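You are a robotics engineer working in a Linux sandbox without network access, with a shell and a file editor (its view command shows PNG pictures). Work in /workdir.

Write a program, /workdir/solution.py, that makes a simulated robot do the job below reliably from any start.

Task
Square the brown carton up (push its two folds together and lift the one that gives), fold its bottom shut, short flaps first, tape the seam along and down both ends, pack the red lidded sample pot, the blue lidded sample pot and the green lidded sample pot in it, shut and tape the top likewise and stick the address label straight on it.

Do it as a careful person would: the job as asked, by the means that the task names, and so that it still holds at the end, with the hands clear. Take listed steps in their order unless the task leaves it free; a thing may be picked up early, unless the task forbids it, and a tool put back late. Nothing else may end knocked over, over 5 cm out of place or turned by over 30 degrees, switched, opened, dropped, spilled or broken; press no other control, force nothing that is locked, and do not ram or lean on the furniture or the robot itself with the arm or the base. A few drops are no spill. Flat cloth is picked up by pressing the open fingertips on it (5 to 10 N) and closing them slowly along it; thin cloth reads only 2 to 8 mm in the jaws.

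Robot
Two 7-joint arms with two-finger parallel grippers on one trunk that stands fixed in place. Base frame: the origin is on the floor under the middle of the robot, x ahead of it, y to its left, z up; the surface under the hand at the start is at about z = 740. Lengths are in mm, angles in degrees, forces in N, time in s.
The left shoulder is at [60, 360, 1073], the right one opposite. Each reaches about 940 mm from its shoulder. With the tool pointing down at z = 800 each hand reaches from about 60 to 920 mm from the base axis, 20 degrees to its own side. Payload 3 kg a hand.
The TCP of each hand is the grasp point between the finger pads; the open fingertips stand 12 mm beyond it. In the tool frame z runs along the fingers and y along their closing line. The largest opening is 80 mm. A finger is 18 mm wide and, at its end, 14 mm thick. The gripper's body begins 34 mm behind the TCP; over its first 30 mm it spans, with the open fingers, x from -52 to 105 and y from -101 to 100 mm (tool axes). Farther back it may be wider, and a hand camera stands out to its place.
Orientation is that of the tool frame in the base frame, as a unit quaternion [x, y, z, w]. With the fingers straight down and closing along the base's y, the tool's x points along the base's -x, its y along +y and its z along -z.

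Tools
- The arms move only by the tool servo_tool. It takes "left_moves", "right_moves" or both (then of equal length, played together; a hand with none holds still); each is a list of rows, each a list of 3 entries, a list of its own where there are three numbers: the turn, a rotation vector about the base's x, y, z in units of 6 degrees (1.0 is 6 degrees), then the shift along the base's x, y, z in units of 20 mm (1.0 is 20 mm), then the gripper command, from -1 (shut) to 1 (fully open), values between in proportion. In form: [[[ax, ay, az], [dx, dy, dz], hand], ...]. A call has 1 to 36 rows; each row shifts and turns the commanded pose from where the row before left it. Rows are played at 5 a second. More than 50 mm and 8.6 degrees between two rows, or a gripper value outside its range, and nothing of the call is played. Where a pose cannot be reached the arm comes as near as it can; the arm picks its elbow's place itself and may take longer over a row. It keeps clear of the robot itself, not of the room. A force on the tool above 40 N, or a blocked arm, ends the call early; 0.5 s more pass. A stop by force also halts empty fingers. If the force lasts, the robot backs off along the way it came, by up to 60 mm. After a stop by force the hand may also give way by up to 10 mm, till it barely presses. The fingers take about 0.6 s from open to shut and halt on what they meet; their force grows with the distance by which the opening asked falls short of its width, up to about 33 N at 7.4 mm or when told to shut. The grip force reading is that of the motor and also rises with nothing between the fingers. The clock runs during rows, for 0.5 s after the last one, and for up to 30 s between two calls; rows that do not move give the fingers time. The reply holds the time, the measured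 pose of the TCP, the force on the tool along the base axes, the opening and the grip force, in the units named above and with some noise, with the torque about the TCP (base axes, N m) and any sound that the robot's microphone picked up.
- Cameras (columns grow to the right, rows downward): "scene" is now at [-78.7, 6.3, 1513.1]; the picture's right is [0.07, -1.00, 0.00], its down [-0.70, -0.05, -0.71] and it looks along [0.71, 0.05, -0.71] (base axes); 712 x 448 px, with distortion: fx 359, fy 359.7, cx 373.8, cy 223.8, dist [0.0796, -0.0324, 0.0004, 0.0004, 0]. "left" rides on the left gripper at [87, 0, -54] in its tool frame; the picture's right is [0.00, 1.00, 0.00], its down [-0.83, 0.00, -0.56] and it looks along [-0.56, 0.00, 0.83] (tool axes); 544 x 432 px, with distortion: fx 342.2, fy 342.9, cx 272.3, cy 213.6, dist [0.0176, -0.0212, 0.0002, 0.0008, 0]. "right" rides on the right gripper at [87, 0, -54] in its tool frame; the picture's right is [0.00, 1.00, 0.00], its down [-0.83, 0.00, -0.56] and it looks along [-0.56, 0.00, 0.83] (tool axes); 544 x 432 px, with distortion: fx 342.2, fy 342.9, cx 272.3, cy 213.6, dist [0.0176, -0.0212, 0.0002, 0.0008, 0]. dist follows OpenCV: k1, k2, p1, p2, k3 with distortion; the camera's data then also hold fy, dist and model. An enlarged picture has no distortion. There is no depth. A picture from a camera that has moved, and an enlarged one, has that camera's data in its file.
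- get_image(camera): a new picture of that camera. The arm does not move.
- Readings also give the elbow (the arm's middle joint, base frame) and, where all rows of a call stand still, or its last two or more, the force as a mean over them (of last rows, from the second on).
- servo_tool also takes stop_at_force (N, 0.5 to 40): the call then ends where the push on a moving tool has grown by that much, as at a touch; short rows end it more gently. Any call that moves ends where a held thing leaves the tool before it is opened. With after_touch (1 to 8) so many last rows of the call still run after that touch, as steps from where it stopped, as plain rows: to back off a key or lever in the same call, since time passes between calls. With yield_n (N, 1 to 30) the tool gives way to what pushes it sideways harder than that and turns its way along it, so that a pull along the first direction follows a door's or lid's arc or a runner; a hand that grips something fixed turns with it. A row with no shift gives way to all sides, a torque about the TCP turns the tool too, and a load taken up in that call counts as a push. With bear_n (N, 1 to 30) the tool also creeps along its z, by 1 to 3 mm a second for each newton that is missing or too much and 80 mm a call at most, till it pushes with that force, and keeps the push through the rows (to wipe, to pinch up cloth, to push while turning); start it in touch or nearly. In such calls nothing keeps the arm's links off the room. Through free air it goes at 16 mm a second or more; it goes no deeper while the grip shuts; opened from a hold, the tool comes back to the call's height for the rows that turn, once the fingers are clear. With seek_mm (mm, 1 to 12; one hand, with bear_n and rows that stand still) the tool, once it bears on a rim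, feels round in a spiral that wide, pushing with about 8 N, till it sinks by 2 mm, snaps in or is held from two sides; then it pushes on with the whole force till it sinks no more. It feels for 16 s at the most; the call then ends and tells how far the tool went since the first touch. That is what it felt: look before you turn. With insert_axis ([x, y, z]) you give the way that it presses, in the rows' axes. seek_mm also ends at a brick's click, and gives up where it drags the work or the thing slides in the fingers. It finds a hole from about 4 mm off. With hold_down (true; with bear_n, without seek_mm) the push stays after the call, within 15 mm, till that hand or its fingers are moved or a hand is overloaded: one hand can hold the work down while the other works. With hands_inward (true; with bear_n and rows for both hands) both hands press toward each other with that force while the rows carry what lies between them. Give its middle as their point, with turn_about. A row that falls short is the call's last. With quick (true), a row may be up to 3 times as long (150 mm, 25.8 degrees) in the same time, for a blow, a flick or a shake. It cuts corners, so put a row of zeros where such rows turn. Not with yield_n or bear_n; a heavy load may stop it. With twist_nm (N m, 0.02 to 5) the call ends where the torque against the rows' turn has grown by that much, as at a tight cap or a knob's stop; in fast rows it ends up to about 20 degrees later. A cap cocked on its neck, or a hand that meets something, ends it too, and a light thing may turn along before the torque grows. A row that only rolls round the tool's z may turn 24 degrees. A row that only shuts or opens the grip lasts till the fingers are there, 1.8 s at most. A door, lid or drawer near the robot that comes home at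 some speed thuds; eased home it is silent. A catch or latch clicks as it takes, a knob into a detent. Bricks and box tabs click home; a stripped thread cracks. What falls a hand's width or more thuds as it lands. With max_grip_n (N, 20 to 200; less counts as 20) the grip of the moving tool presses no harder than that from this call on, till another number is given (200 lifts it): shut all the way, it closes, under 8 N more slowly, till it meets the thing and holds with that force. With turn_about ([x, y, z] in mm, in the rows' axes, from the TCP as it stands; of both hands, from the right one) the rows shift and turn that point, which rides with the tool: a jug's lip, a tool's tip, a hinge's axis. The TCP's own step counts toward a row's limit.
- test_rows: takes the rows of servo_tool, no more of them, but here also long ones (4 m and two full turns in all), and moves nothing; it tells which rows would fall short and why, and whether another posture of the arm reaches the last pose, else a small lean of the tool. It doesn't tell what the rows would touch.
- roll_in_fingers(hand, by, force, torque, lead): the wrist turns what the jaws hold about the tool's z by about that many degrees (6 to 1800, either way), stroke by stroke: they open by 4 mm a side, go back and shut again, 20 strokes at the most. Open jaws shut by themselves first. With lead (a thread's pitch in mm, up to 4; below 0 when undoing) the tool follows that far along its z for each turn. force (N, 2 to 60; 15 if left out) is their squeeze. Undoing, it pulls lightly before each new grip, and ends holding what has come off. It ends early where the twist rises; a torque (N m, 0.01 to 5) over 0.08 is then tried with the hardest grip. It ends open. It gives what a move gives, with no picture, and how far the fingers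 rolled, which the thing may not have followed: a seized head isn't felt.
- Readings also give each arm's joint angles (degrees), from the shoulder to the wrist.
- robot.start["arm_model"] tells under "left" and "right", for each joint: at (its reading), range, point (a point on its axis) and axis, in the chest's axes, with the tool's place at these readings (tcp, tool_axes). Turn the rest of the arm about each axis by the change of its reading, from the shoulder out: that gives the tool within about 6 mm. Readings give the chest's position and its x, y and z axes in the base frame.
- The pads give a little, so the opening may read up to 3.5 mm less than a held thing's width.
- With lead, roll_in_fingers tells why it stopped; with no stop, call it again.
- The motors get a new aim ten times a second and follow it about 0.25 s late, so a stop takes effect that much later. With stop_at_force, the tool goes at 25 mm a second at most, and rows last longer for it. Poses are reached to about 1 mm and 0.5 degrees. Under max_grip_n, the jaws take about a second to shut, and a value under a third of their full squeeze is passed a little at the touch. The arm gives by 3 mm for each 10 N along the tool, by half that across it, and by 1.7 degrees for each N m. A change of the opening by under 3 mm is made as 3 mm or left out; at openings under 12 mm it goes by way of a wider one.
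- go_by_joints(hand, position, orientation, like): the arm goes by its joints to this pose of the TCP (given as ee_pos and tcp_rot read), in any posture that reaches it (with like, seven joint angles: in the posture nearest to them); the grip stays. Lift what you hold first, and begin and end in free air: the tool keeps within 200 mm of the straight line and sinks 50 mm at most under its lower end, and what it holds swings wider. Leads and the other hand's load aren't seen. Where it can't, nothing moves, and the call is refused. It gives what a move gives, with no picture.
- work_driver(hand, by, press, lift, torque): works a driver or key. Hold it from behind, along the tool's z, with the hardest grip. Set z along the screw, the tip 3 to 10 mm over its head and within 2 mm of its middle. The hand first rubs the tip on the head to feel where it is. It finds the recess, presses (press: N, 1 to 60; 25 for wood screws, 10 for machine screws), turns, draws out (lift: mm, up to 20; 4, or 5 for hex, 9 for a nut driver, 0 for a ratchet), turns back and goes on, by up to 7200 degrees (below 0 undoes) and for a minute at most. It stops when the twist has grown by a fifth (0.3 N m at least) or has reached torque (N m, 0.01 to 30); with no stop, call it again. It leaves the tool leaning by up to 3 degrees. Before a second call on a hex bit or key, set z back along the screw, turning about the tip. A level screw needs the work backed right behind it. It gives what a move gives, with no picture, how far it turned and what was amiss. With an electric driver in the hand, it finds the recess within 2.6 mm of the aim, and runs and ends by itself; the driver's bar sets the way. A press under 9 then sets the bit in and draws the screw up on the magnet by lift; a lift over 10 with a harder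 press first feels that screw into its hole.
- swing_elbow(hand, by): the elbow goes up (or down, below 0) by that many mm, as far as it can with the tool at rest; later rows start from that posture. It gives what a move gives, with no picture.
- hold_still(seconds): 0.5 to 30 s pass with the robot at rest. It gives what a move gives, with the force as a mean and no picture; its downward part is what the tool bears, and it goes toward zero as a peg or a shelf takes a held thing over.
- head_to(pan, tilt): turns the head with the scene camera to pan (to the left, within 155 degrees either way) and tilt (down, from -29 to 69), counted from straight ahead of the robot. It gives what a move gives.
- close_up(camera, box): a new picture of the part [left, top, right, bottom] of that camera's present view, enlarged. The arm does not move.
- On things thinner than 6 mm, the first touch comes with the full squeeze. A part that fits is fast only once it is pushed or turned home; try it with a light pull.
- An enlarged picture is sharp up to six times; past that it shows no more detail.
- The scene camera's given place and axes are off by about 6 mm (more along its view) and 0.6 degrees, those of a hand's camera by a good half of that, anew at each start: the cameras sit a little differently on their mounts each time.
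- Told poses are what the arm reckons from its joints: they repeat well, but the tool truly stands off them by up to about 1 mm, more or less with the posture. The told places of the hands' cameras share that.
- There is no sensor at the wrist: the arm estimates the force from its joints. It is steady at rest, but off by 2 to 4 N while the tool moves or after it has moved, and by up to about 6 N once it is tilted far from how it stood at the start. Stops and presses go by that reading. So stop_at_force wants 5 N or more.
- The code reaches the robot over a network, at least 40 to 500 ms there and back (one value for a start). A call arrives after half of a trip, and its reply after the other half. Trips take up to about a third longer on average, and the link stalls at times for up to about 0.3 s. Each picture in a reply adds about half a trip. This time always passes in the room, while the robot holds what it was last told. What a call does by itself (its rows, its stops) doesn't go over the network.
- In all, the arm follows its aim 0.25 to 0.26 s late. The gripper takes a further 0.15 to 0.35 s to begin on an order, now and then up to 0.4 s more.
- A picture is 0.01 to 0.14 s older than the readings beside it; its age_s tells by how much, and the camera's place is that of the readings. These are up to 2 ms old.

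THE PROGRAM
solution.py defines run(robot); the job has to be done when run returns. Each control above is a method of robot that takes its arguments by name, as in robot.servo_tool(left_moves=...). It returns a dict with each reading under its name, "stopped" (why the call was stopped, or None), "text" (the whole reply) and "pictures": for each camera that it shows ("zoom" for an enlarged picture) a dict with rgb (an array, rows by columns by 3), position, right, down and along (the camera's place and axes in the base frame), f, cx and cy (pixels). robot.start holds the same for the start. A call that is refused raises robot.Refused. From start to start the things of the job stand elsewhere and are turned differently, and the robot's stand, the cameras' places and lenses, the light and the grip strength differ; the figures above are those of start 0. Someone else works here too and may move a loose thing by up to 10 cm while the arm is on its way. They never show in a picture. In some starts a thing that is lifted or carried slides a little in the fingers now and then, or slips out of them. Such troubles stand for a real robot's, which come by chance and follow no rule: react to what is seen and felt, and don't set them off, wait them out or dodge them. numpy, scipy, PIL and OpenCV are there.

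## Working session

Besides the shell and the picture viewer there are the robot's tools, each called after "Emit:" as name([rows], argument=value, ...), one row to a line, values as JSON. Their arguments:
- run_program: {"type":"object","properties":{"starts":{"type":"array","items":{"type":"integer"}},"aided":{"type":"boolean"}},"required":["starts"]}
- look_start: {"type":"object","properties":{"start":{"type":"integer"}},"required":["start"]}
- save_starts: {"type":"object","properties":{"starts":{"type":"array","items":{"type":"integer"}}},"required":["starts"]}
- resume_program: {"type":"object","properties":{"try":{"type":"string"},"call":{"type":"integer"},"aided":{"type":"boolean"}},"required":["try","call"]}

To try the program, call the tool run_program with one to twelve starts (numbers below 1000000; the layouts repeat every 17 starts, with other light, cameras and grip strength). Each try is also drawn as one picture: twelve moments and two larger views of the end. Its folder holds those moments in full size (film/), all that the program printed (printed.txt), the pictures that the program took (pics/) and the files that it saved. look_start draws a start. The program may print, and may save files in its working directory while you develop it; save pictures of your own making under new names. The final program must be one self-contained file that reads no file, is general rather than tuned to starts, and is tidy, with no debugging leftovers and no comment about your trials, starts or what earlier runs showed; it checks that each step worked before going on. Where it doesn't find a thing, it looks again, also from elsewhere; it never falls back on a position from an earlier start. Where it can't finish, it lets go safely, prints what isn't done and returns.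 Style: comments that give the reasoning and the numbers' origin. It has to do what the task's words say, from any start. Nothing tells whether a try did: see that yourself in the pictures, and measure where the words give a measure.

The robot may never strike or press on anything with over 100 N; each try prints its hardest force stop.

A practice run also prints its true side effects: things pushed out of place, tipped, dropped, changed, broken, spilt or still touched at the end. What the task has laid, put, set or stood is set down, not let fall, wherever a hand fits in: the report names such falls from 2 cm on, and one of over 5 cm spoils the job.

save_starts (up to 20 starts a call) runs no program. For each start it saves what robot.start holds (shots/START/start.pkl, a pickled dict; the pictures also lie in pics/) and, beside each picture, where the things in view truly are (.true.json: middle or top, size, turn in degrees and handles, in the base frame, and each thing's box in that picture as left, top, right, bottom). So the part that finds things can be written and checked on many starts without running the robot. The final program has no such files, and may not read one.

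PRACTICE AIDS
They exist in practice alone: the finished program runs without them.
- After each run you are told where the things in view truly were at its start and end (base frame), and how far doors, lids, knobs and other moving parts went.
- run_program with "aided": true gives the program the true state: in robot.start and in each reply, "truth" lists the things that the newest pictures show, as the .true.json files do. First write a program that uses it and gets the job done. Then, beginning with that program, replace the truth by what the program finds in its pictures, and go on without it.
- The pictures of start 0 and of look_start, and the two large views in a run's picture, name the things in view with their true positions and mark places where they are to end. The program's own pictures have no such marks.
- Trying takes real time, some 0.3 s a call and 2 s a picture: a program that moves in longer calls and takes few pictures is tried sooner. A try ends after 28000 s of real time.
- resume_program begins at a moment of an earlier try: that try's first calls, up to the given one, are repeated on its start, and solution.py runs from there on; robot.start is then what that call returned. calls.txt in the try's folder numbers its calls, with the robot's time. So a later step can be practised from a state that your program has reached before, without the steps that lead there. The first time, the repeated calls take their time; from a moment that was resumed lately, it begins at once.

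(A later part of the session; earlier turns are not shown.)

```bash
cd /workdir; cat src/b_eyes.py
```

```text
# ------------------------------------------------------------------------------------------ shapes

# A box or, if round, a cylinder about its third axis. The axes are half extents, as columns.
Solid = namedtuple('Solid', 'centre axes colour round', defaults=(None, False))


def block(frame, centre, size, colour=None, round=False):
    return Solid(frame.point(*centre), frame.R * vec(*size) / 2, colour, round)


@dataclass
class Thing:
    """Something that stands on the table. Its freedoms are the fields that pictures have to tell."""
    x: float
    y: float
    yaw: float = 0.0

    freedoms = ('x', 'y', 'yaw')

    def frame(self, z=TABLE):
        return Frame((self.x, self.y, z), self.yaw)

    def apart(self, other):
        return np.hypot(self.x - other.x, self.y - other.y)


class Board(Thing):
    """The blue board under the pots and the tape gun."""

    def solids(self):
        return [block(self.frame(), (0, 0, 4), (320, 230, 8), 'blue')]


class Label(Thing):
    """The label, heading into the feeder that it juts out of, on their board."""

    def solids(self):
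        frame = self.frame(BOARD_TOP)
        return [block(frame, (0, 0, 75.5), (LABEL_LENGTH, LABEL_WIDTH, 0.2), 'white'),
                block(frame, (33, 0, 37.5), (118, 120, 75)),
                block(frame, (17, 0, -4), (180, 150, 8), 'blue')]


class Gun(Thing):
    """The tape gun lying on its side, from the middle of its handle toward its head."""

    def solids(self):
        frame = self.frame(HANDLE_Z)
        return [block(frame, (0, 0, 0), (140, 22, 32), 'red'),
                block(frame, (132.5, 26, 5), (108, 108, 50), round=True)]


@dataclass
class Pot(Thing):
    colour: str = ''

    freedoms = ('x', 'y')

    def solids(self):
        frame = self.frame(POT_TOP)
        return [block(frame, (0, 0, -6), (2 * POT_RADIUS, 2 * POT_RADIUS, 12), self.colour, round=True)]


@dataclass
class Carton(Thing):
    """Placed by the middle of the face that it rests on and the heading of its length (on end: of its axis)."""
    rests_on: str = 'side'   # 'side' (a long wall), 'flaps' (bottom up), 'end' (a short wall) or 'bottom'
    shear: float = 90.0      # angle between its long and short walls, 2 when flat
    far: float = 0.0         # the four upper flaps, named for yaw 0: 0 stands straight, 90 is shut
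    near: float = 0.0
    left: float = 0.0
    right: float = 0.0

    @property
    def freedoms(self):
        flaps = ('far', 'near', 'left', 'right') if self.rests_on in ('flaps', 'bottom') else ()
        return ('x', 'y', 'yaw', 'shear') + flaps

    def solids(self):
        across = WIDTH * vec(cosd(self.shear), sind(self.shear), 0)
        corners = np.array([-X * LENGTH / 2, X * LENGTH / 2, X * LENGTH / 2 + across, -X * LENGTH / 2 + across])
        if self.rests_on == 'side':
            axes, height = np.column_stack([X, Z, -Y]), CARD
        else:
            corners -= across / 2
            axes = rot(Y, 90) if self.rests_on == 'end' else np.eye(3)
            height = LENGTH / 2 + CARD if self.rests_on == 'end' else CREASE_Z[self.rests_on] - LONG_CREASE - TABLE
        frame = self.frame(TABLE + height)
        lower = 90 * (self.rests_on == 'bottom')
        panels = []
        for index, upper in enumerate((self.right, self.far, self.left, self.near)):
            along = (corners[(index + 1) % 4] - corners[index]) / 2
            out = np.cross(unit(along), Z)
            middle = corners[index] + along + out * CARD / 2
            crease, spare = ((LONG_CREASE, G['sl']), (SHORT_CREASE, G['ss']))[index % 2]
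            panels.append((middle, along + unit(along) * G['wl' if index % 2 == 0 else 'ws'], out, Z * (crease + G['wh'])))
            for end, angle in ((1, upper), (-1, lower)):
                reach = end * Z * cosd(angle) - out * sind(angle)
                panels.append((middle + end * crease * Z + reach * (G['fl' if index % 2 == 0 else 'fs'] + G['f0']) / 2, along + unit(along) * spare,
                               np.cross(reach, unit(along)), reach * (G['fl' if index % 2 == 0 else 'fs'] - G['f0']) / 2))
        R = frame.R @ axes
        return [Solid(frame.origin + R @ middle, R @ np.column_stack([along, normal * CARD / 2, up]), 'brown')
                for middle, along, normal, up in panels]


G = dict(sl=1.0, ss=-1.0, wl=0.0, ws=0.0, wh=0.0, fl=71.0, fs=71.0, f0=0.0)


def hidden(points, eye, solids):
    """Which of the points a solid hides from the eye. Solids are shrunk by 0.3 mm to spare their own edges."""
    found = np.zeros(len(points), bool)
    for solid in solids:
        sizes = np.linalg.norm(solid.axes, axis=0)
        inverse = np.linalg.inv(solid.axes * np.maximum(sizes - 0.3, 0.01) / sizes).T
        start, ray = (points - solid.centre) @ inverse, (eye - points) @ inverse + 1e-9
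        enter, leave = np.sort([(-1 - start) / ray, (1 - start) / ray], axis=0)
        if solid.round:
            a, b, c = ((p[:, :2] * q[:, :2]).sum(1) for p, q in ((ray, ray), (start, ray), (start, start)))
            root = np.sqrt(np.maximum(b * b - a * (c - 1), 0))
            enter[:, 0], leave[:, 0] = (-b - root) / a, (-b + root) / a
        found |= np.maximum(enter.max(1), 0) < leave.min(1)
    return found


class Marks:
    """Points on a shape's edges (with their directions) or faces, which follow the shape as it changes."""

    def __init__(self, solids, spacing, faces=False):
        marks = []
        for index, solid in enumerate(solids):
            counts = np.round(2 * np.linalg.norm(solid.axes, axis=0) / spacing).astype(int)
            for at, way in (self._on_faces if faces else self._on_edges)(solid, counts):
                marks.append((index, at, way))
        self.index, self.at, self.way = (np.array(column) for column in zip(*marks))

    @staticmethod
    def _spread(count):
        return (np.arange(count) + 0.5) / count * 2 - 1 if count else ()

    def _on_edges(self, solid, counts):
        if solid.round:
            for angle in 180 * self._spread(3 * counts[0]):
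                for z in (-1, 1):
                    yield (cosd(angle), sind(angle), z), (-sind(angle), cosd(angle), 0)
            return
        for axis in range(3):
            for a, b, c in product(self._spread(counts[axis]), (-1, 1), (-1, 1)):
                yield np.roll((a, b, c), axis), np.eye(3)[axis]

    def _on_faces(self, solid, counts):
        for axis in (2,) if solid.round else range(3):
            for a, b, c in product((-1, 1), *(self._spread(counts[(axis + k) % 3]) for k in (1, 2))):
                if not solid.round or np.hypot(b, c) < 0.95:
                    yield np.roll((a, b, c), axis), X

    def on(self, solids):
        centres, axes = (np.array([solid[k] for solid in solids])[self.index] for k in (0, 1))
        ways = np.einsum('nij,nj->ni', axes, self.way)
        return centres + np.einsum('nij,nj->ni', axes, self.at), ways / np.linalg.norm(ways, axis=1)[:, None]


# ---------------------------------------------------------------------------------------- pictures

class View:
    """A picture without lens distortion, its edges and colours, and the camera that took it."""

    BINS = 8

    def __init__(self, camera, picture, mount):
        self.camera, self.mount = camera, mount
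        self.eye = np.array(picture['position'], float)
        self.axes = np.array([picture[name] for name in ('right', 'down', 'along')], float)
        self.focal = vec(picture['f'], picture.get('fy') or picture['f'])
        self.centre = vec(picture['cx'], picture['cy'])
        rgb = np.ascontiguousarray(picture['rgb'], np.uint8)
        if picture.get('dist') is not None:
            lens = np.array([[self.focal[0], 0, self.centre[0]], [0, self.focal[1], self.centre[1]], [0, 0, 1]])
            rgb = cv2.undistort(rgb, lens, np.array(picture['dist'], float))
        self.rgb, self.size = rgb, vec(*rgb.shape[1::-1])
        self.lab = cv2.GaussianBlur(cv2.cvtColor(rgb.astype(np.float32) / 255, cv2.COLOR_RGB2Lab), (0, 0), 0.8)
        dx, dy = (cv2.Sobel(self.lab, cv2.CV_32F, *order, scale=1 / 8) for order in ((1, 0), (0, 1)))
        # Products of the colour gradients: they give the contrast across any direction.
        self.slopes = cv2.GaussianBlur(np.dstack([(dx * dx).sum(2), (dx * dy).sum(2), (dy * dy).sum(2)]), (0, 0), 0.6)
        # Most of a picture is plain, so a low quantile of the contrast measures its grain.
        self.grain = max(np.sqrt(np.percentile(self.slopes[..., 0] + self.slopes[..., 2], 25)), 0.3)
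        self._distances, self._maps = None, {}

    def local(self, points):
        """Points in the camera's axes, corrected for how it sits on its mount."""
        seen = (points - self.eye) @ self.axes.T - self.mount[:3]
        return seen - np.cross(np.radians(self.mount[3:]), seen)

    def pixels(self, seen):
        return self.centre + self.focal * seen[..., :2] / np.maximum(seen[..., 2:], 1)

    def project(self, points):
        return self.pixels(self.local(points))

    def normals(self, points, ways):
        along = self.project(points + ways) - self.project(points)
        return along[:, ::-1] * (1, -1) / (np.linalg.norm(along, axis=1)[:, None] + 1e-9)

    def inside(self, pixels):
        u, v = pixels[..., 0], pixels[..., 1]
        return (u > 5) & (v > 5) & (u < self.size[0] - 6) & (v < self.size[1] - 6)

    def edge_map(self, blur):
        """For each direction, how much nearer a pixel is to such an edge than its surroundings are."""
        if self._distances is None:
            xx, xy, yy = cv2.split(self.slopes)
            angle, contrast = np.arctan2(2 * xy, xx - yy) / 2, np.sqrt(xx + yy) / self.grain * 20
            dx, dy = (np.int16(contrast * part) for part in (np.cos(angle), np.sin(angle)))
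            edges = cv2.Canny(dx, dy, 40, 70, L2gradient=True) > 0
            self._distances = [
                cv2.distanceTransform(np.uint8(~edges | (abs(nearest(np.degrees(angle), way, 180) - way) > 20)),
                                      cv2.DIST_L2, 3) for way in np.arange(self.BINS) * 180 / self.BINS]
        if blur not in self._maps:
            near = [np.exp(-0.5 * (np.minimum(distance, 99) / blur) ** 2) for distance in self._distances]
            self._maps[blur] = np.array([m - 0.7 * cv2.blur(m, (8 * blur + 9,) * 2) for m in near])
        return self._maps[blur]

    def colour_map(self, colour):
        """From 0 to 1, how much each pixel has that colour."""
        if colour not in self._maps:
            light, a, b = cv2.split(self.lab)
            chroma = np.hypot(a, b)
            if colour == 'white':
                match = np.clip((light - 55) / 15, 0, 1) * np.clip((20 - chroma) / 8, 0, 1)
            else:
                hue, spread, least = COLOURS[colour]
                off = abs(nearest(np.degrees(np.arctan2(b, a)), hue, 360) - hue)
                match = np.clip((spread - off) / 10, 0, 1) * np.clip((chroma - least) / 6, 0, 1)
            self._maps[colour] = match
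        return self._maps[colour]

    def edges_near(self, pixels, normals, blur):
        """How far along its normal each pixel is from an edge that runs its way, and how sure that is."""
        reach = int(2.5 * blur + 2)
        shifts = np.arange(-reach, reach + 1)
        at = np.float32(pixels[:, None] + shifts[:, None] * normals[:, None])
        xx, xy, yy = np.moveaxis(cv2.remap(self.slopes, at[..., 0], at[..., 1], cv2.INTER_LINEAR), 2, 0)
        u, v = normals[:, :1], normals[:, 1:]
        across = np.maximum(u * u * xx + 2 * u * v * xy + v * v * yy, 0)
        contrast = np.sqrt(across) / self.grain
        before, here, after = contrast[:, :-2], contrast[:, 1:-1], contrast[:, 2:]
        peak = (here > before) & (here >= after)
        offsets = shifts[1:-1] + peak * (after - before) / (2 * np.maximum(2 * here - before - after, 1e-6))
        aligned = (across / (xx + yy + 1e-9))[:, 1:-1] ** 6
        weights = peak * aligned * here ** 2 / (here ** 2 + 9) * np.exp(-0.5 * (offsets / blur) ** 2)
        total = weights.sum(1)
        return (weights * offsets).sum(1) / (total + 1e-9), np.minimum(total, 1)


# Hue, its allowed spread and least chroma in CIE Lab.
COLOURS = {'brown': (78, 28, 12), 'blue': (275, 35, 10), 'red': (25, 32, 16), 'green': (145, 35, 12)}
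CAMERAS = ('left', 'right', 'scene')


def fitness(thing, views, places, turns, blur_mm, fixed=()):
    """How well the thing matches the views when shifted to each of the places and turned by each turn."""
    solids = thing.solids()
    size = max(np.linalg.norm(solid.axes) for solid in solids)
    edges, faces = Marks(solids, size / 6), Marks(solids, size / 4, faces=True)
    shifts = np.column_stack([places - (thing.x, thing.y), np.zeros(len(places))])
    pivot = vec(thing.x, thing.y, 0)
    colours = np.array([solid.colour or '' for solid in solids])[faces.index]
    score = np.zeros((len(turns), len(places)))
    for view in views:
        moved = np.float32(view.local(pivot + shifts) - view.local(pivot))[:, None]
        blur = int(np.clip(round(blur_mm * view.focal[0] / np.linalg.norm(solids[0].centre - view.eye)), 1, 12))
        for marks in (edges, faces):
            points, ways = marks.on(solids)
            shown = ~hidden(points, view.eye, solids + list(fixed))
            if marks is faces:
                shown &= colours != ''
            if not shown.any():
                continue
            if marks is faces:
                names, layer = np.unique(colours[shown], return_inverse=True)
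                maps = np.array([view.colour_map(name) for name in names]) * 0.4
            else:
                maps = view.edge_map(blur)
            for row, turn in enumerate(turns):
                R = rot(Z, turn)
                turned = (points[shown] - pivot) @ R.T + pivot
                if marks is edges:
                    u, v = view.normals(turned, ways[shown] @ R.T).T
                    layer = np.round(np.arctan2(v, u) / np.pi * view.BINS).astype(int) % view.BINS
                pixels = view.pixels(np.float32(view.local(turned)) + moved)
                inside = view.inside(pixels)
                u, v = np.moveaxis((pixels + 0.5).astype(np.int32) * inside[..., None], 2, 0)
                score[row] += (maps[layer, v, u] * inside).mean(1)
    return score / len(views)


class Eyes:
    """Finds things by fitting their edges to pictures, and learns on the way how the cameras sit."""

    def __init__(self, robot):
        self.robot = robot
        self.mounts = np.zeros((len(CAMERAS), 6))
        # The stated errors of the cameras' places and axes, as an information matrix.
        errors = np.array([[3, 3, 4, .3, .3, .3]] * 2 + [[5, 5, 9, .5, .5, .5]])
        self.known = np.diag(errors.ravel() ** -2.0)

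    def view(self, camera, picture):
        return View(camera, picture, self.mounts[CAMERAS.index(camera)])

    def refine(self, things, views, blurs=(3, 3, 2, 2, 1.5, 1.5, 1, 1, 1), learn=False):
        """Pulls the things' edges onto the nearest edges in the views (Gauss-Newton, with the search
        narrowing). Returns the things and the share of each one's edges that were found."""
        things = list(things)
        free = [(index, name) for index, thing in enumerate(things) for name in thing.freedoms]
        size = len(free) + self.mounts.size
        mounts = self.mounts.copy()
        marks = [Marks(thing.solids(), 9 if isinstance(thing, Carton) else 4) for thing in things]
        for blur in blurs:
            shapes = [thing.solids() for thing in things]
            normal, pull = np.zeros((size, size)), np.zeros(size)
            found, sought = np.zeros(len(things)), np.zeros(len(things))
            for index, thing in enumerate(things):
                points, ways = marks[index].on(shapes[index])
                nudged = {column: marks[index].on(replace(thing, **{name: getattr(thing, name) + 0.1}).solids())[0]
                          for column, (owner, name) in enumerate(free) if owner == index}
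                for view in views:
                    pixels = view.project(points)
                    shown = view.inside(pixels)
                    shown[shown] = ~hidden(points[shown], view.eye, sum(shapes, []))
                    if shown.sum() < 5:
                        continue
                    pixels, normals = pixels[shown], view.normals(points[shown], ways[shown])
                    scale = max(1.0, view.focal[0] / 700)
                    offsets, weights = view.edges_near(pixels, normals, blur * scale)
                    slopes = np.zeros((len(pixels), size))
                    for column, others in nudged.items():
                        slopes[:, column] = ((view.project(others[shown]) - pixels) * normals).sum(1) / 0.1
                    seen, first = view.local(points[shown]), len(free) + 6 * CAMERAS.index(view.camera)
                    for k, change in enumerate([*np.eye(3), *(np.cross(np.radians(axis), seen) for axis in np.eye(3))]):
                        slopes[:, first + k] = ((view.pixels(seen - 0.1 * change) - pixels) * normals).sum(1) / 0.1
                    found[index] += weights.sum()
                    sought[index] += len(weights)
                    # Neighbouring marks err alike, so a view counts as no more than 25 readings good to a pixel.
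                    weights = weights * min(0.3, 25 / len(weights)) / scale ** 2
                    normal += slopes.T @ (slopes * weights[:, None])
                    pull += slopes.T @ (offsets * weights)
            normal += np.diag([0.02] * len(free) + [0] * self.mounts.size)
            normal[len(free):, len(free):] += self.known
            pull[len(free):] -= self.known @ (self.mounts - mounts).ravel()
            step = np.linalg.solve(normal, pull)
            for (index, name), change in zip(free, step):
                things[index] = replace(things[index], **{name: getattr(things[index], name) + change})
            self.mounts += step[len(free):].reshape(self.mounts.shape)
        self.last = self.mounts.copy()
        if learn:
            self.known = np.linalg.inv(np.linalg.inv(normal)[len(free):, len(free):])
        else:
            self.mounts[:] = mounts
        return things, found / np.maximum(sought, 1)
```

```bash
cd /workdir; sed -n 1,290p src/c_job.py
```

```text
# --------------------------------------------------------------------------------------------- job

PARK = {'left': Pose(vec(560, 380, 1080), DOWN), 'right': Pose(vec(560, -330, 1080), DOWN)}
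STATION_X = 605.0
SQUARING_X = 575.0
CREASE_Z = {'flaps': TABLE + FLAP + 2 * LONG_CREASE, 'bottom': TABLE + 1 + 2 * LONG_CREASE}
POT_SLOTS = {'red': (42, -38, -17.5, -22, 20), 'blue': (51, 17, 33, -20.5, 16), 'green': (-48, 0, -28, 17, 19)}


def view_pose(target, heading, tilt, distance):
    """The pose whose camera looks at the target along a heading, tilt degrees off the vertical."""
    R = rot(Z, heading) @ rot(Y, 27 - tilt) @ DOWN
    return Pose(target - R @ (CAMERA_AT + distance * vec(-sind(27), 0, cosd(27))), R, 80.0)


class Job:
    def __init__(self, robot):
        self.arms, self.eyes = Arms(robot), Eyes(robot)
        self.carton = self.label = self.board_edge = self.gun = self.station = None

    def plan(self):
        return [('find the things', self.survey),
                ('slide the carton clear', self.slide_flat),
                ('square the carton', self.push_folds),
                ('set the folds', self.overfold),
                ('stand the carton bottom up', self.stand_up),
                ('fold the short bottom flaps', self.crease_short_flaps),
                ('turn the carton', self.turn_lengthwise),
                ('fold the long bottom flaps', self.close_bottom),
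                ('tape the bottom', self.tape),
                ('turn the carton over', self.turn_over),
                ('open the top flaps', self.splay),
                ('pack the pots', self.pack),
                ('fold the short top flaps', self.fold_short_flaps),
                ('fold the long top flaps', self.close_top),
                ('tape the top', self.tape),
                ('stick the label', self.stick_label),
                ('push the carton back from the edge', self.push_back)]

    # ---- getting about and looking

    def park(self, *hands):
        """Takes hands up and out to their own sides, and only there turns them back."""
        arms, hands = self.arms, hands or tuple(SIDE)
        paths = {}
        for hand in hands:
            p = arms.aim[hand].p
            up = vec(min(p[0], 720), p[1] + 30 * SIDE[hand], max(p[2], 1050))
            out = vec(PARK[hand].p[0], (up[1] + PARK[hand].p[1]) / 2, max(up[2], 1080))
            paths[hand] = [Pose(up), Pose(out), PARK[hand]]
        arms.move(**paths)
        for hand in hands:
            if abs(arms.read[hand + '_joint angles'][2]) > 30:
                arms.call('swing_elbow', hand=hand, by=300)
            print('   park', hand, arms.place(hand) - arms.aim[hand].p, turn_of(arms.attitude(hand) @ DOWN.T), np.round(arms.read[hand + '_joint angles']).astype(int))
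            if np.linalg.norm(arms.place(hand) - arms.aim[hand].p) > 2.5:
                arms.adopt(hand)

    def look(self, guess, hands=tuple(SIDE)):
        """Finds the carton from both sides, starting from a guess."""
        if guess.rests_on == 'side':
            along = (LENGTH + WIDTH * cosd(guess.shear)) / 2 - 100
            target = Frame((guess.x, guess.y, TABLE), guess.yaw).point(along, 0, WIDTH * sind(guess.shear) / 2)
        else:
            target = vec(guess.x, guess.y, CREASE_Z.get(guess.rests_on, 900) - 20)
        self.arms.move(**{hand: view_pose(target, -55 * SIDE[hand], 40, 410) for hand in hands})
        self.carton = self.eyes.carton(guess, hands, target)
        return self.carton

    def lying_frame(self):
        return Frame((self.carton.x, self.carton.y, TABLE), self.carton.yaw)

    def top_frame(self):
        """Level with the upper long creases, x ahead and y to the left along the carton's sides."""
        carton = self.carton
        return Frame((carton.x, carton.y, CREASE_Z[carton.rests_on]), nearest(carton.yaw, 0, 90))

    def survey(self):
        arms, eyes = self.arms, self.eyes
        self.park()
        self.carton, self.label, self.board_edge, pots, self.gun = eyes.overview()
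        middle = self.lying_frame().point(70, 0, 8)
        for heading, tilt, distance in ((0, 27, 330), (50, 40, 420), (95, 35, 380)):
            arms.move(**{hand: view_pose(middle + side * (150 if heading == 0 else 0) * Y, -heading * side, tilt, distance)
                         for hand, side in SIDE.items()})
            eyes.collect(tuple(SIDE), middle)
        self.station = vec(STATION_X, self.board_edge + 190)
        self.look(self.carton)

    # ---- squaring

    def slide_flat(self):
        arms, start = self.arms, self.carton
        goal = replace(start, x=SQUARING_X, y=self.board_edge + 29 + FLAT_RIGHT, yaw=-90.0)

        def press(side, part, height):
            x, y, yaw = (a + (b - a) * part for a, b in
                         ((start.x, goal.x), (start.y, goal.y), (start.yaw, goal.yaw)))
            along = -60 if side > 0 else 200
            return Frame((x, y, TABLE), yaw).tips((along, 0, height + (side < 0)), down(side * X), 0)

        arms.both(press, [(0, 200), (0, 25)])
        arms.both(press, [(0, 4)], step=5)
        arms.both(press, [(1, 4)], step=8, turn=2)
        arms.both(press, [(1, 40), (1, 250)])
        self.look(goal)

    def push_folds(self):
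        arms, frame = self.arms, self.lying_frame()
        near, gap, top, firm = -28, 16, 84, 33.0

        def slide(angle):
            return np.interp(angle, [20, 55, top], [0, 36, 50])

        def squeeze(angle):
            return np.interp(angle, [2, 6, 11, 20, 32, 47], [depth, depth, 12, 8.5, 5.5, 2])

        def left(angle, off=0.0, up=0.0):
            lean = np.interp(angle, [45, top], [0, 28])
            z = 0.5 + 2 * FINGER * sind(lean)
            x = FLAT_LEFT + squeeze(angle) + slide(angle) - CARD * sind(angle)
            x += z / np.tan(np.radians(max(angle, 40))) * (angle > 30)
            return frame.tips((x - off, near, z + up), rot(Y, -lean) @ down(-X), gap, x=-FINGER)

        def right(angle, off=0.0, up=0.0):
            x = FLAT_RIGHT - squeeze(angle) + slide(angle) + WIDTH * (cosd(angle) - 1) + CARD * sind(angle)
            z = 1.2 + WIDTH * (sind(angle) - sind(2))
            return frame.tips((x + off, near, z + up), down(-X), gap, x=FINGER)

        def push():
            return (arms.force('right') - arms.force('left')) @ frame.R[:, 0] / 2

        def sweep(angles):
            arms.move(left=[left(a) for a in angles], right=[right(a) for a in angles])

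        depth = -4.0
        arms.move(left=[left(2, 0, 250), left(2, 0, 20)], right=[right(2, 0, 250), right(2, 0, 20)])
        arms.move(left=left(2), right=right(2), step=5)
        free, depth = push(), 10.0
        for _ in range(3):
            arms.move(left=left(2), right=right(2), step=3)
            missing = firm - (push() - free)
            print('   push', depth, push(), free)
            if missing < 1.5:
                break
            depth += min(missing / 2.4, 6)
        sweep(np.r_[steps(2, 11, 0.7)[1:], steps(11, 41, 2.5)[1:]])
        print('   push at 41', push())
        if push() - free > 17:
            raise Failed('the carton stayed flat')
        sweep(steps(41, top, 3)[1:])
        arms.move(right=[right(a, slide(top) - slide(a) + (top - a) * 0.15) for a in steps(top - 4, 34, 4)])
        arms.move(left=left(top, 2, 15), right=right(34, 50, 25), step=10)
        arms.move(left=left(top, 2, 250), right=right(34, 50, 180))
        self.look(replace(self.carton, y=self.carton.y - 46, shear=33.0))

    def overfold(self):
        arms, frame, rest = self.arms, self.lying_frame(), self.carton.shear
        firm_at, top = 85, 136

        def slide(angle):
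            return np.interp(angle, [rest, 66], [0, 70]) - LENGTH / 2

        def backstop(angle, off=0.0, up=0.0):
            lean = np.interp(angle, [40, 72], [0, 35])
            z = np.interp(angle, [40, 72], [4, 16]) + 2 * FINGER * sind(lean)
            x = slide(angle) + (z - CARD) / np.tan(np.radians(angle)) - CARD / sind(angle) + 1.5
            x -= off + 1.2 * max(0, angle - 87)
            return frame.tips((x, -28, z + up), rot(Y, -lean) @ down(-X), 16, x=-FINGER)

        def corner(angle, press, off=0.0):
            tilt = np.degrees(np.arcsin((CARD + 25 * sind(angle) + CARD * cosd(angle)) / 80))
            x = LENGTH + WIDTH * cosd(angle) + CARD * sind(angle)
            z = CARD + WIDTH * sind(angle) - CARD * cosd(angle)
            x -= min(25 * cosd(angle), 25 * sind(angle) * np.tan(np.radians(tilt))) + 4
            z -= 25 * sind(angle) + press
            return frame.tips((x + slide(angle) + off, 0, z), rot(Y, tilt) @ down(-Y), 80, y=-40)

        def press(angle):
            return np.interp(angle, [94, 108, 125], [depth, 0.7 * depth, 3])

        arms.move(left=backstop(rest, 12, 250), right=corner(rest, -150, 12))
        arms.move(left=backstop(rest, 12, 40), right=corner(rest, -40, 12))
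        arms.move(left=backstop(rest, 12), right=corner(rest, -3, 12), step=12)
        free, depth = arms.force('right')[2], 5.0
        angles = steps(rest, firm_at, 3)
        arms.move(left=[backstop(a) for a in angles], right=[corner(a, np.interp(a, [60, firm_at], [-4, 0])) for a in angles])
        for _ in range(3):
            arms.move(right=corner(firm_at, depth), step=1.5)
            missing = 22 - (arms.force('right')[2] - free)
            print('   press', depth, arms.force('right'), free, arms.force('left'))
            if missing < 2.5:
                break
            depth += min(missing / 2.6, 5)
        angles = steps(firm_at, 100, 1.5)
        arms.move(left=[backstop(a) for a in angles], right=[corner(a, press(a)) for a in angles])
        print('   press 100', arms.force('right'), arms.force('left'))
        arms.move(left=[backstop(100, 25, 10), backstop(100, 50, 260)], step=20)
        arms.move(right=[corner(a, press(a)) for a in steps(100, top, 2)])
        arms.move(right=[corner(a, 0) for a in steps(top, 90, 3.5)])
        arms.move(right=corner(90, -30, 15), step=8)
        arms.move(right=corner(90, -130, 80))
        self.look(replace(self.carton, y=self.carton.y - 64, shear=78.0))

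    # ---- turning the carton about

    def tumble(self, start, yaw, goal, half, offset, pitch, lift, sag=0.0):
        """Clamps the carton between both hands and sets it down a quarter turn forward."""
        arms = self.arms

        def clamp(side, part, out, up=0.0, across=0.0):
            centre = start + (goal - start) * part
            centre[2] = np.interp(part, [0, .15, .4, .7, 1], [start[2], start[2] + 50, lift, lift, goal[2] + 25])
            pitched = rot(Y, np.interp(part, [.08, .92], [0, 90]))
            at = pitched @ vec(offset[0], 0, offset[1]) + vec(0, side * (half + out) + across, up)
            R = pitched @ rot(Y, pitch) @ leaning(side, 50, -side * Y)
            return Frame(centre, yaw * (1 - part)).tips(at, R, 50, x=FINGER)

        arms.both(clamp, [(0, 70, 170, sag), (0, 35, 60, sag)])
        arms.both(clamp, [(0, 15, 0, sag)], step=20)
        arms.both(clamp, [(0, -4)], step=4)
        arms.both(clamp, [(part, -4) for part in steps(0, 1, 1 / 24)[1:]])
        arms.both(clamp, [(1, -4, -25), (1, 10, -25)], step=5)
        arms.both(clamp, [(1, 20, 40), (1, 70, 160)])

    def stand_up(self):
        carton = self.carton
        start = vec(carton.x, carton.y, TABLE + WIDTH / 2 + CARD)
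        goal = vec(*self.station, TABLE + FLAP + LONG_CREASE)
        self.tumble(start, carton.yaw + 90, goal, LENGTH / 2 + CARD, (0, 20), -45, 905,
                    sag=-90 / np.tan(np.radians(carton.shear)))
        self.look(Carton('flaps', *self.station, 90.0))

    def turn_over(self):
        carton, half = self.carton, WIDTH / 2 + CARD
        on_end = vec(self.station[0] + 45, self.station[1], TABLE + LENGTH / 2 + CARD)
        self.tumble(vec(carton.x, carton.y, CREASE_Z['flaps'] - LONG_CREASE), carton.yaw, on_end,
                    half, (0, 0), -45, 925)
        carton = self.look(Carton('end', *on_end[:2], 0.0))
        upright = vec(*self.station, CREASE_Z['bottom'] - LONG_CREASE + 1)
        self.tumble(vec(carton.x, carton.y, on_end[2]), carton.yaw, upright, half, (-30, 35), -55, 925)
        self.look(Carton('bottom', *self.station, 0.0))

    def turn_lengthwise(self):
        arms, start = self.arms, self.top_frame()
        yaw = nearest(self.carton.yaw, 0, 90)
        goal = vec(*self.station, start.origin[2])

        def hold(part, gap, up=0.0):
            frame = Frame(start.origin + (goal - start.origin) * part, yaw + (90 - yaw) * part)
            return frame.tips((-HALF_W, 0, 45 + up), down(Y), gap)

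        self.park('left')
        arms.move(right=[hold(0, 40, 110), hold(0, 40, 40)])
        arms.move(right=hold(0, 40), step=15)
        arms.move(right=Pose(gap=0))
        arms.move(right=[hold(part, 0) for part in steps(0, 1, 0.05)])
        arms.move(right=Pose(gap=40))
        arms.move(right=hold(1, 40, 90), step=20)
        self.look(Carton('flaps', *self.station, 0.0, flaps=(90, 90, 0, 0)))

    # ---- flaps

    def crease_short_flaps(self):
        arms, frame = self.arms, self.top_frame()
        crease = SHORT_CREASE - LONG_CREASE

        def pose(side, inward, z):
            return frame.tips((-8, side * (HALF_L - inward), crease + z), DOWN, 80)

        arms.move(**{hand: pose(side, -110, 140) for hand, side in SIDE.items()})
        arms.both(pose, [(-75, 45)])
        arms.both(pose, [(41 * sind(a) - 55, 41 * cosd(a) + 1) for a in steps(0, 88, 8)])
        arms.both(pose, [(-14, -22), (-24, -41), (-38, -42)], step=5)
        arms.both(pose, [(-24, -41), (-14, -22), (-16, 10), (-25, 95)], step=12)
        arms.both(pose, [(-70, 150)])
        self.look(replace(self.carton, flaps=(90, 90, 0, 0)))

    @staticmethod
    def long_flap(frame, side, angle, along=0.0, off=0.0, up=0.0):
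        """The pose that holds a long flap at an angle, pushing on its outer face."""
        lean = np.interp(angle, [-25, 20, 70], [0, 40, 50])
        on_edge = np.interp(angle, [-20, 0], [1, 0])
        reach = np.interp(angle, [-20, 0, 20, 90], [FLAP, 54, 52, 48])
        y = HALF_W - reach * sind(angle) + CARD / 2 * cosd(angle)
        z = reach * cosd(angle) + CARD / 2 * sind(angle) - 15 * on_edge
        corner = np.interp(angle - lean, [-15, 15], [-FINGER, FINGER])
        return frame.tips((along, side * (y + off), z + up), leaning(side, lean, side * Y), 50, x=corner)

    def hold_seam(self, frame):
```

```bash
cd /workdir; sed -n 290,549p src/c_job.py
```

```text
    def hold_seam(self, frame):
        """The left hand takes over both long flaps at the near end, while the right one holds its own down."""
        arms = self.arms

        def pose(y, z, gap):
            return frame.tips((-70, y, z + CARD / 2), rot(Y, -30) @ DOWN, gap, x=FINGER)

        arms.move(left=[self.long_flap(frame, 1, a) for a in (70, 50, 30)] + [self.long_flap(frame, 1, 20, 0, 40, 50)])
        arms.move(left=[shifted(pose(190, 130, 80), vec(30, 0, 0)), pose(35, 110, 80)])
        arms.move(left=pose(35, 58, 80), step=20)
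        arms.move(left=[pose(5, 38, 80), pose(0, 22, 60), pose(0, 5, 50), pose(0, -8, 50)], step=6)
        arms.move(right=self.long_flap(frame, -1, 90, 62, 40, 60), step=15)
        arms.nudge('right', vec(-30, -80, 80))

    def close_bottom(self):
        arms, frame = self.arms, self.top_frame()

        def pose(side, angle, off=0.0, up=0.0):
            return self.long_flap(frame, side, angle, 0 if side > 0 else 30, off, up)

        arms.both(pose, [(0, 70, 130), (0, 30, 20)])
        arms.both(pose, [(0, 15)], step=15)
        arms.both(pose, steps(0, 90, 5))
        arms.move(right=[self.long_flap(frame, -1, 90, 62, 0, 0), self.long_flap(frame, -1, 90, 62, 0, -5)], step=8)
        self.hold_seam(frame)
        self.look(replace(self.carton, flaps=(90, 90, 90, 90)), ('right',))

    def splay(self):
        arms, frame = self.arms, self.top_frame()

        def long(side, angle, off=0.0, up=0.0):
            y = HALF_W + 52 * sind(angle) - CARD / 2 * cosd(angle)
            z = 52 * cosd(angle) + CARD / 2 * sind(angle)
            corner = np.interp(angle, [125, 155], [-FINGER, FINGER])
            return frame.tips((0, side * (y + off), z + up), leaning(side, 50, -side * Y), 50, x=corner)

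        arms.both(long, [(0, 60, 110), (0, 20, 70), (0, -18, 30)])
        arms.both(long, [(0, -20, 0)], step=10)
        arms.both(long, steps(0, 126, 6))
        arms.both(long, list(steps(120, 40, 10)) + [(30, 30, 50)])

        def short(side, length, z):
            return self.end_pose(frame, side, length, z + FINGER * sind(20), 44, 20)

        crease = SHORT_CREASE - LONG_CREASE
        arms.both(short, [(93, 150), (93, 85)])
        arms.both(short, [(93, 36)], step=12)
        arms.both(short, [(HALF_L + 38 * sind(a) - CARD / 2 * cosd(a), crease + 38 * cosd(a) + CARD / 2 * sind(a))
                          for a in steps(0, 90, 9)])
        arms.both(short, [(139, -16)], step=5)
        arms.both(short, [(139, 0), (130, 35), (115, 130)], step=15)
        self.park()
        self.look(replace(self.carton, flaps=(-54, -54, -64, -64)))

    @staticmethod
    def end_pose(frame, side, length, z, gap, lean):
        """The left hand at the far end or the right one at the near end, its inner pad at that length."""
        return frame.tips((side * (length + gap / 2), 0, z), leaning(side, lean, -side * Y), gap)

    def fold_short_flaps(self):
        arms, frame = self.arms, self.top_frame()
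        crease, start = SHORT_CREASE - LONG_CREASE, min(self.carton.flaps[:2])

        def pose(side, length, z, lean=12):
            gap = np.clip(2 * (102 - length), 0, 80)
            return self.end_pose(frame, side, length + THICK, z + FINGER * sind(lean), gap, lean)

        def rim(side, angle, off=0.0, up=0.0):
            return pose(side, HALF_L - FLAP * sind(angle) + 3 + off, crease + FLAP * cosd(angle) - 15 + up,
                        np.interp(angle, [-50, 0], [28, 15]))

        arms.move(**{hand: shifted(rim(side, start, -20, 130), side * 130 * Y) for hand, side in SIDE.items()})
        arms.both(rim, [(start, -10, 90), (start, 8, 35)])
        arms.both(rim, [(start, 8)], step=15)
        arms.both(rim, steps(start, 0, 5))
        arms.both(pose, [(HALF_L - 40 * sind(a), crease + np.interp(a, [0, 45], [54, 40]) * cosd(a) + 1)
                         for a in steps(0, 88, 6)])
        arms.both(pose, [(62, crease - 27)], step=5)
        arms.both(pose, [(62, 10), (62, 110)], step=12)
        self.park()
        self.look(replace(self.carton, flaps=(55, 55) + tuple(self.carton.flaps[2:])))

    def close_top(self):
        arms, frame = self.arms, self.top_frame()
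        left_start, right_start = self.carton.flaps[2:]

        def keep(z, y=-48):
            return frame.tips((0, y, z + SHORT_CREASE - LONG_CREASE + CARD / 2), leaning(-1, 12, -Y), 80, x=FINGER)

        def flap(side, angle, off=0.0, up=0.0):
            return self.long_flap(frame, side, angle, -30 if side > 0 else 62, off, up)

        arms.move(left=flap(1, left_start, 50, 190), right=keep(200, -130))
        arms.move(left=flap(1, left_start, 10, 40), right=keep(60))
        arms.move(left=flap(1, left_start, 10), right=keep(-4), step=6)
        arms.move(left=[flap(1, a) for a in steps(left_start, 90, 5)] + [flap(1, 90, 0, -6)])
        arms.move(right=[keep(30, -58), keep(90, -110), flap(-1, right_start, 10, 60), flap(-1, right_start, 10)], step=20)
        arms.move(right=[flap(-1, a) for a in steps(right_start, 90, 5)] + [flap(-1, 90, 0, -5)])
        self.hold_seam(frame)
        self.look(replace(self.carton, flaps=(90, 90, 90, 90)), ('right',))

    # ---- tape

    def tape(self):
        arms, frame = self.arms, self.top_frame()
        grip_at = 58.0
        roller = vec(234.8 - grip_at, -33.1, 2.5)
        self.park('right')
        for _ in range(2):
            rest = Frame((*self.gun[:2], HANDLE_Z - 2), self.gun[2])
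            grip = Pose(rest.point(grip_at, 0, 0), rest.R @ DOWN)
            arms.move(right=Pose(grip.p + 130 * Z, grip.R, 60))
            self.gun = self.eyes.gun(self.gun)
        arms.move(right=grip, step=15)
        arms.move(right=Pose(gap=0))
        self.eyes.snap('gun gripped', ('right',))
        arms.move(right=shifted(grip, 170 * Z), step=20)
        self.eyes.snap('gun lifted', ('right',))

        def pose(x, z, lean):
            G = frame.R @ rot(-Y, lean) @ np.column_stack([-Z, X, -Y])
            return Pose(frame.point(x, 0, z + CARD / 2) - G @ roller, G @ DOWN)

        def roll(*points, step=5):
            arms.move(right=[pose(*point) for point in points], step=step, turn=4)
            self.log_roller(frame, roller, points[-1])

        above = pose(115, 40, -10)
        arms.move(right=[Pose(vec(650, grip.p[1] + 60, above.p[2])), shifted(above, -130 * Y), above])
        self.eyes.snap('gun above', ('right',))
        roll((126, 10, -15), (126, -55, -15), step=20)
        roll((118, -55, -15))
        roll((110, -55, -15), step=3)
        roll((110, -35, -15))
        roll((110, -8, -15))
        roll((110, 2, -15), (108, 8, -15), (102, 12, -15), (95, 11, -15))
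        roll((85, 9.5, -15), (30, 9.5, -10))
        self.hold_side(frame)
        roll((-50, 9.5, 0), (-90, 9.5, 0), (-100, 11, 0))
        roll((-112, 13, 0), (-122, 6, 20), (-124, -10, 50))
        roll((-113, -12, 52))
        roll((-110, -30, 52))
        roll((-109, -62, 52))
        roll((-130, -55, 35), (-150, -10, 20), (-140, 50, 0), step=10)
        arms.move(left=[shifted(arms.aim['left'], vec(0, 20, 40))], step=15)
        self.park('left')
        arms.move(right=[shifted(arms.aim['right'], vec(60, -130, 0)), shifted(grip, 250 * Z), shifted(grip, 30 * Z)])
        self.eyes.snap('gun back', ('right',))
        arms.move(right=shifted(grip, -5 * Z), step=4, stop_at_force=6, may_stop=True)
        arms.move(right=Pose(gap=60))
        arms.move(right=shifted(grip, 150 * Z), step=20)
        self.park('right')
        self.look(self.carton)

    def log_roller(self, *arguments):
        pass

    def hold_side(self, frame):
        arms = self.arms

        def pose(off, z):
            return frame.tips((0, 52 + off, z + CARD / 2), leaning(1, 45, Y), 80, x=FINGER)

        start = arms.aim['left']
        arms.move(left=shifted(start, 40 * Z), step=10)
        arms.move(left=[shifted(start, vec(0, 160, 80)), pose(70, 50), pose(0, 12)])
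        arms.move(left=pose(0, -8), step=6)

    # ---- pots

    def pack(self):
        self.park('left')
        for colour in POT_SLOTS:
            self.pack_pot(colour)
        self.park('right')
        self.look(self.carton)

    def pack_pot(self, colour):
        arms, frame = self.arms, self.top_frame()
        x, y, heading, tilt, lean = POT_SLOTS[colour]
        depth, drop = 11, 7
        R = leaning(1, lean, -Y)
        place = self.eyes.pots()[colour]
        for _ in range(2):
            grip = Pose(vec(*place, POT_TOP - depth + TIP), R, 58)
            arms.move(right=[shifted(grip, 220 * Z), shifted(grip, 110 * Z)][_:])
            place = self.eyes.pot(colour, place)
        arms.move(right=shifted(grip, 30 * Z))
        arms.move(right=grip, step=10)
        arms.move(right=Pose(gap=0))
        arms.move(right=Pose(vec(*place, 980)), step=25)
        tilted = rot(Z, heading) @ rot(Y, tilt)
        base = vec(x, y, drop + POT_RADIUS * abs(sind(tilt))) + rot(Z, heading) @ X * np.sign(tilt) * POT_RADIUS * (1 - cosd(tilt))
        at = frame.point(*(base + tilted @ Z * (POT_HEIGHT + TIP - depth))) + Z * (TABLE + 7.5 - frame.origin[2])
        arms.move(right=Pose(vec(*at[:2], 980), frame.R @ tilted @ R))
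        self.eyes.snap('pot held', ('right',))
        arms.move(right=Pose(at + 25 * Z), step=20)
        arms.move(right=Pose(at), step=5)
        arms.move(right=Pose(gap=60))
        arms.move(right=Pose(vec(*at[:2], 990)), step=20)

    # ---- label

    def stick_label(self):
        arms, top = self.arms, self.top_frame()
        held, across = -LABEL_LENGTH / 2 + 13, 30

        def pinch(frame, x, y, z, pitch, gap):
            return frame.tips((held + x, y, z), rot(Y, pitch - 90) @ down(Y), gap)

        def lay(x, z, gap=0):
            return pinch(top, x, across, z, 45, gap)

        def dab(x, y, z):
            return top.tips((x, y, z + CARD / 2), rot(Z, 40) @ leaning(-1, 30, -Y), 0, x=FINGER)

        self.park()
        for distance in (300, 190):
            arms.move(left=view_pose(vec(*self.label[:2], FEEDER_TOP), self.label[2], 12, distance))
            self.label = self.eyes.label(self.label)
        feeder = Frame((*self.label[:2], FEEDER_TOP), self.label[2])
        arms.move(left=[pinch(feeder, -60, 0, 130, 55, 50), pinch(feeder, -45, 0, 25, 32, 50)])
        self.eyes.snap('label near', ('left',))
        arms.move(left=[pinch(feeder, -25, 0, 11, 32, 50), pinch(feeder, 0, 0, 11, 32, 50)], step=10)
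        arms.move(left=Pose(gap=0))
        arms.move(left=pinch(feeder, 4, 0, 35, 32, 0), step=5)
        arms.move(left=pinch(feeder, 10, 0, 130, 32, 0), step=15)
        arms.move(left=lay(8, 120), right=view_pose(top.point(-10, across, 80), 150, 35, 260), step=25)
        self.eyes.snap('label held', ('left', 'right'))
        arms.move(left=lay(8, 70), right=dab(80, -110, 120), step=15)
        arms.move(left=[lay(8, 36), lay(4, 25), lay(1, 19)], step=5)
        arms.move(right=dab(38, 12, 25), step=25)
        arms.move(right=dab(38, 12, -4), step=5)
        arms.move(left=[lay(0, 20, 10)] * 3 + [lay(-16, 22, 10), lay(-30, 30, 10)], step=4)
        arms.move(left=lay(-60, 90, 10), step=20)
        self.park('left')
        arms.move(right=dab(38, 12, 12), step=8)
        arms.move(right=[dab(x, across, z) for x in (38, 12, -12, -38) for z in (12, -4, -4, -4, 12)], step=6)
        arms.move(right=dab(0, -60, 100))
        self.look(self.carton)

    def push_back(self):
        arms, top = self.arms, self.top_frame()

        def pose(x, z):
            return shifted(top.tips((0, 0, z + CARD / 2), DOWN, 80), x * X)

        by = 660 - self.carton.x
        self.park('left')
        arms.move(right=[pose(0, 100), pose(0, 15)])
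        arms.move(right=[pose(0, -3), pose(by, -3), pose(by, 15)], step=6)
        self.park()
        self.look(replace(self.carton, x=660))
        self.park()


def run(robot):
    job = Job(robot)
    for name, step in job.plan():
        step()
```

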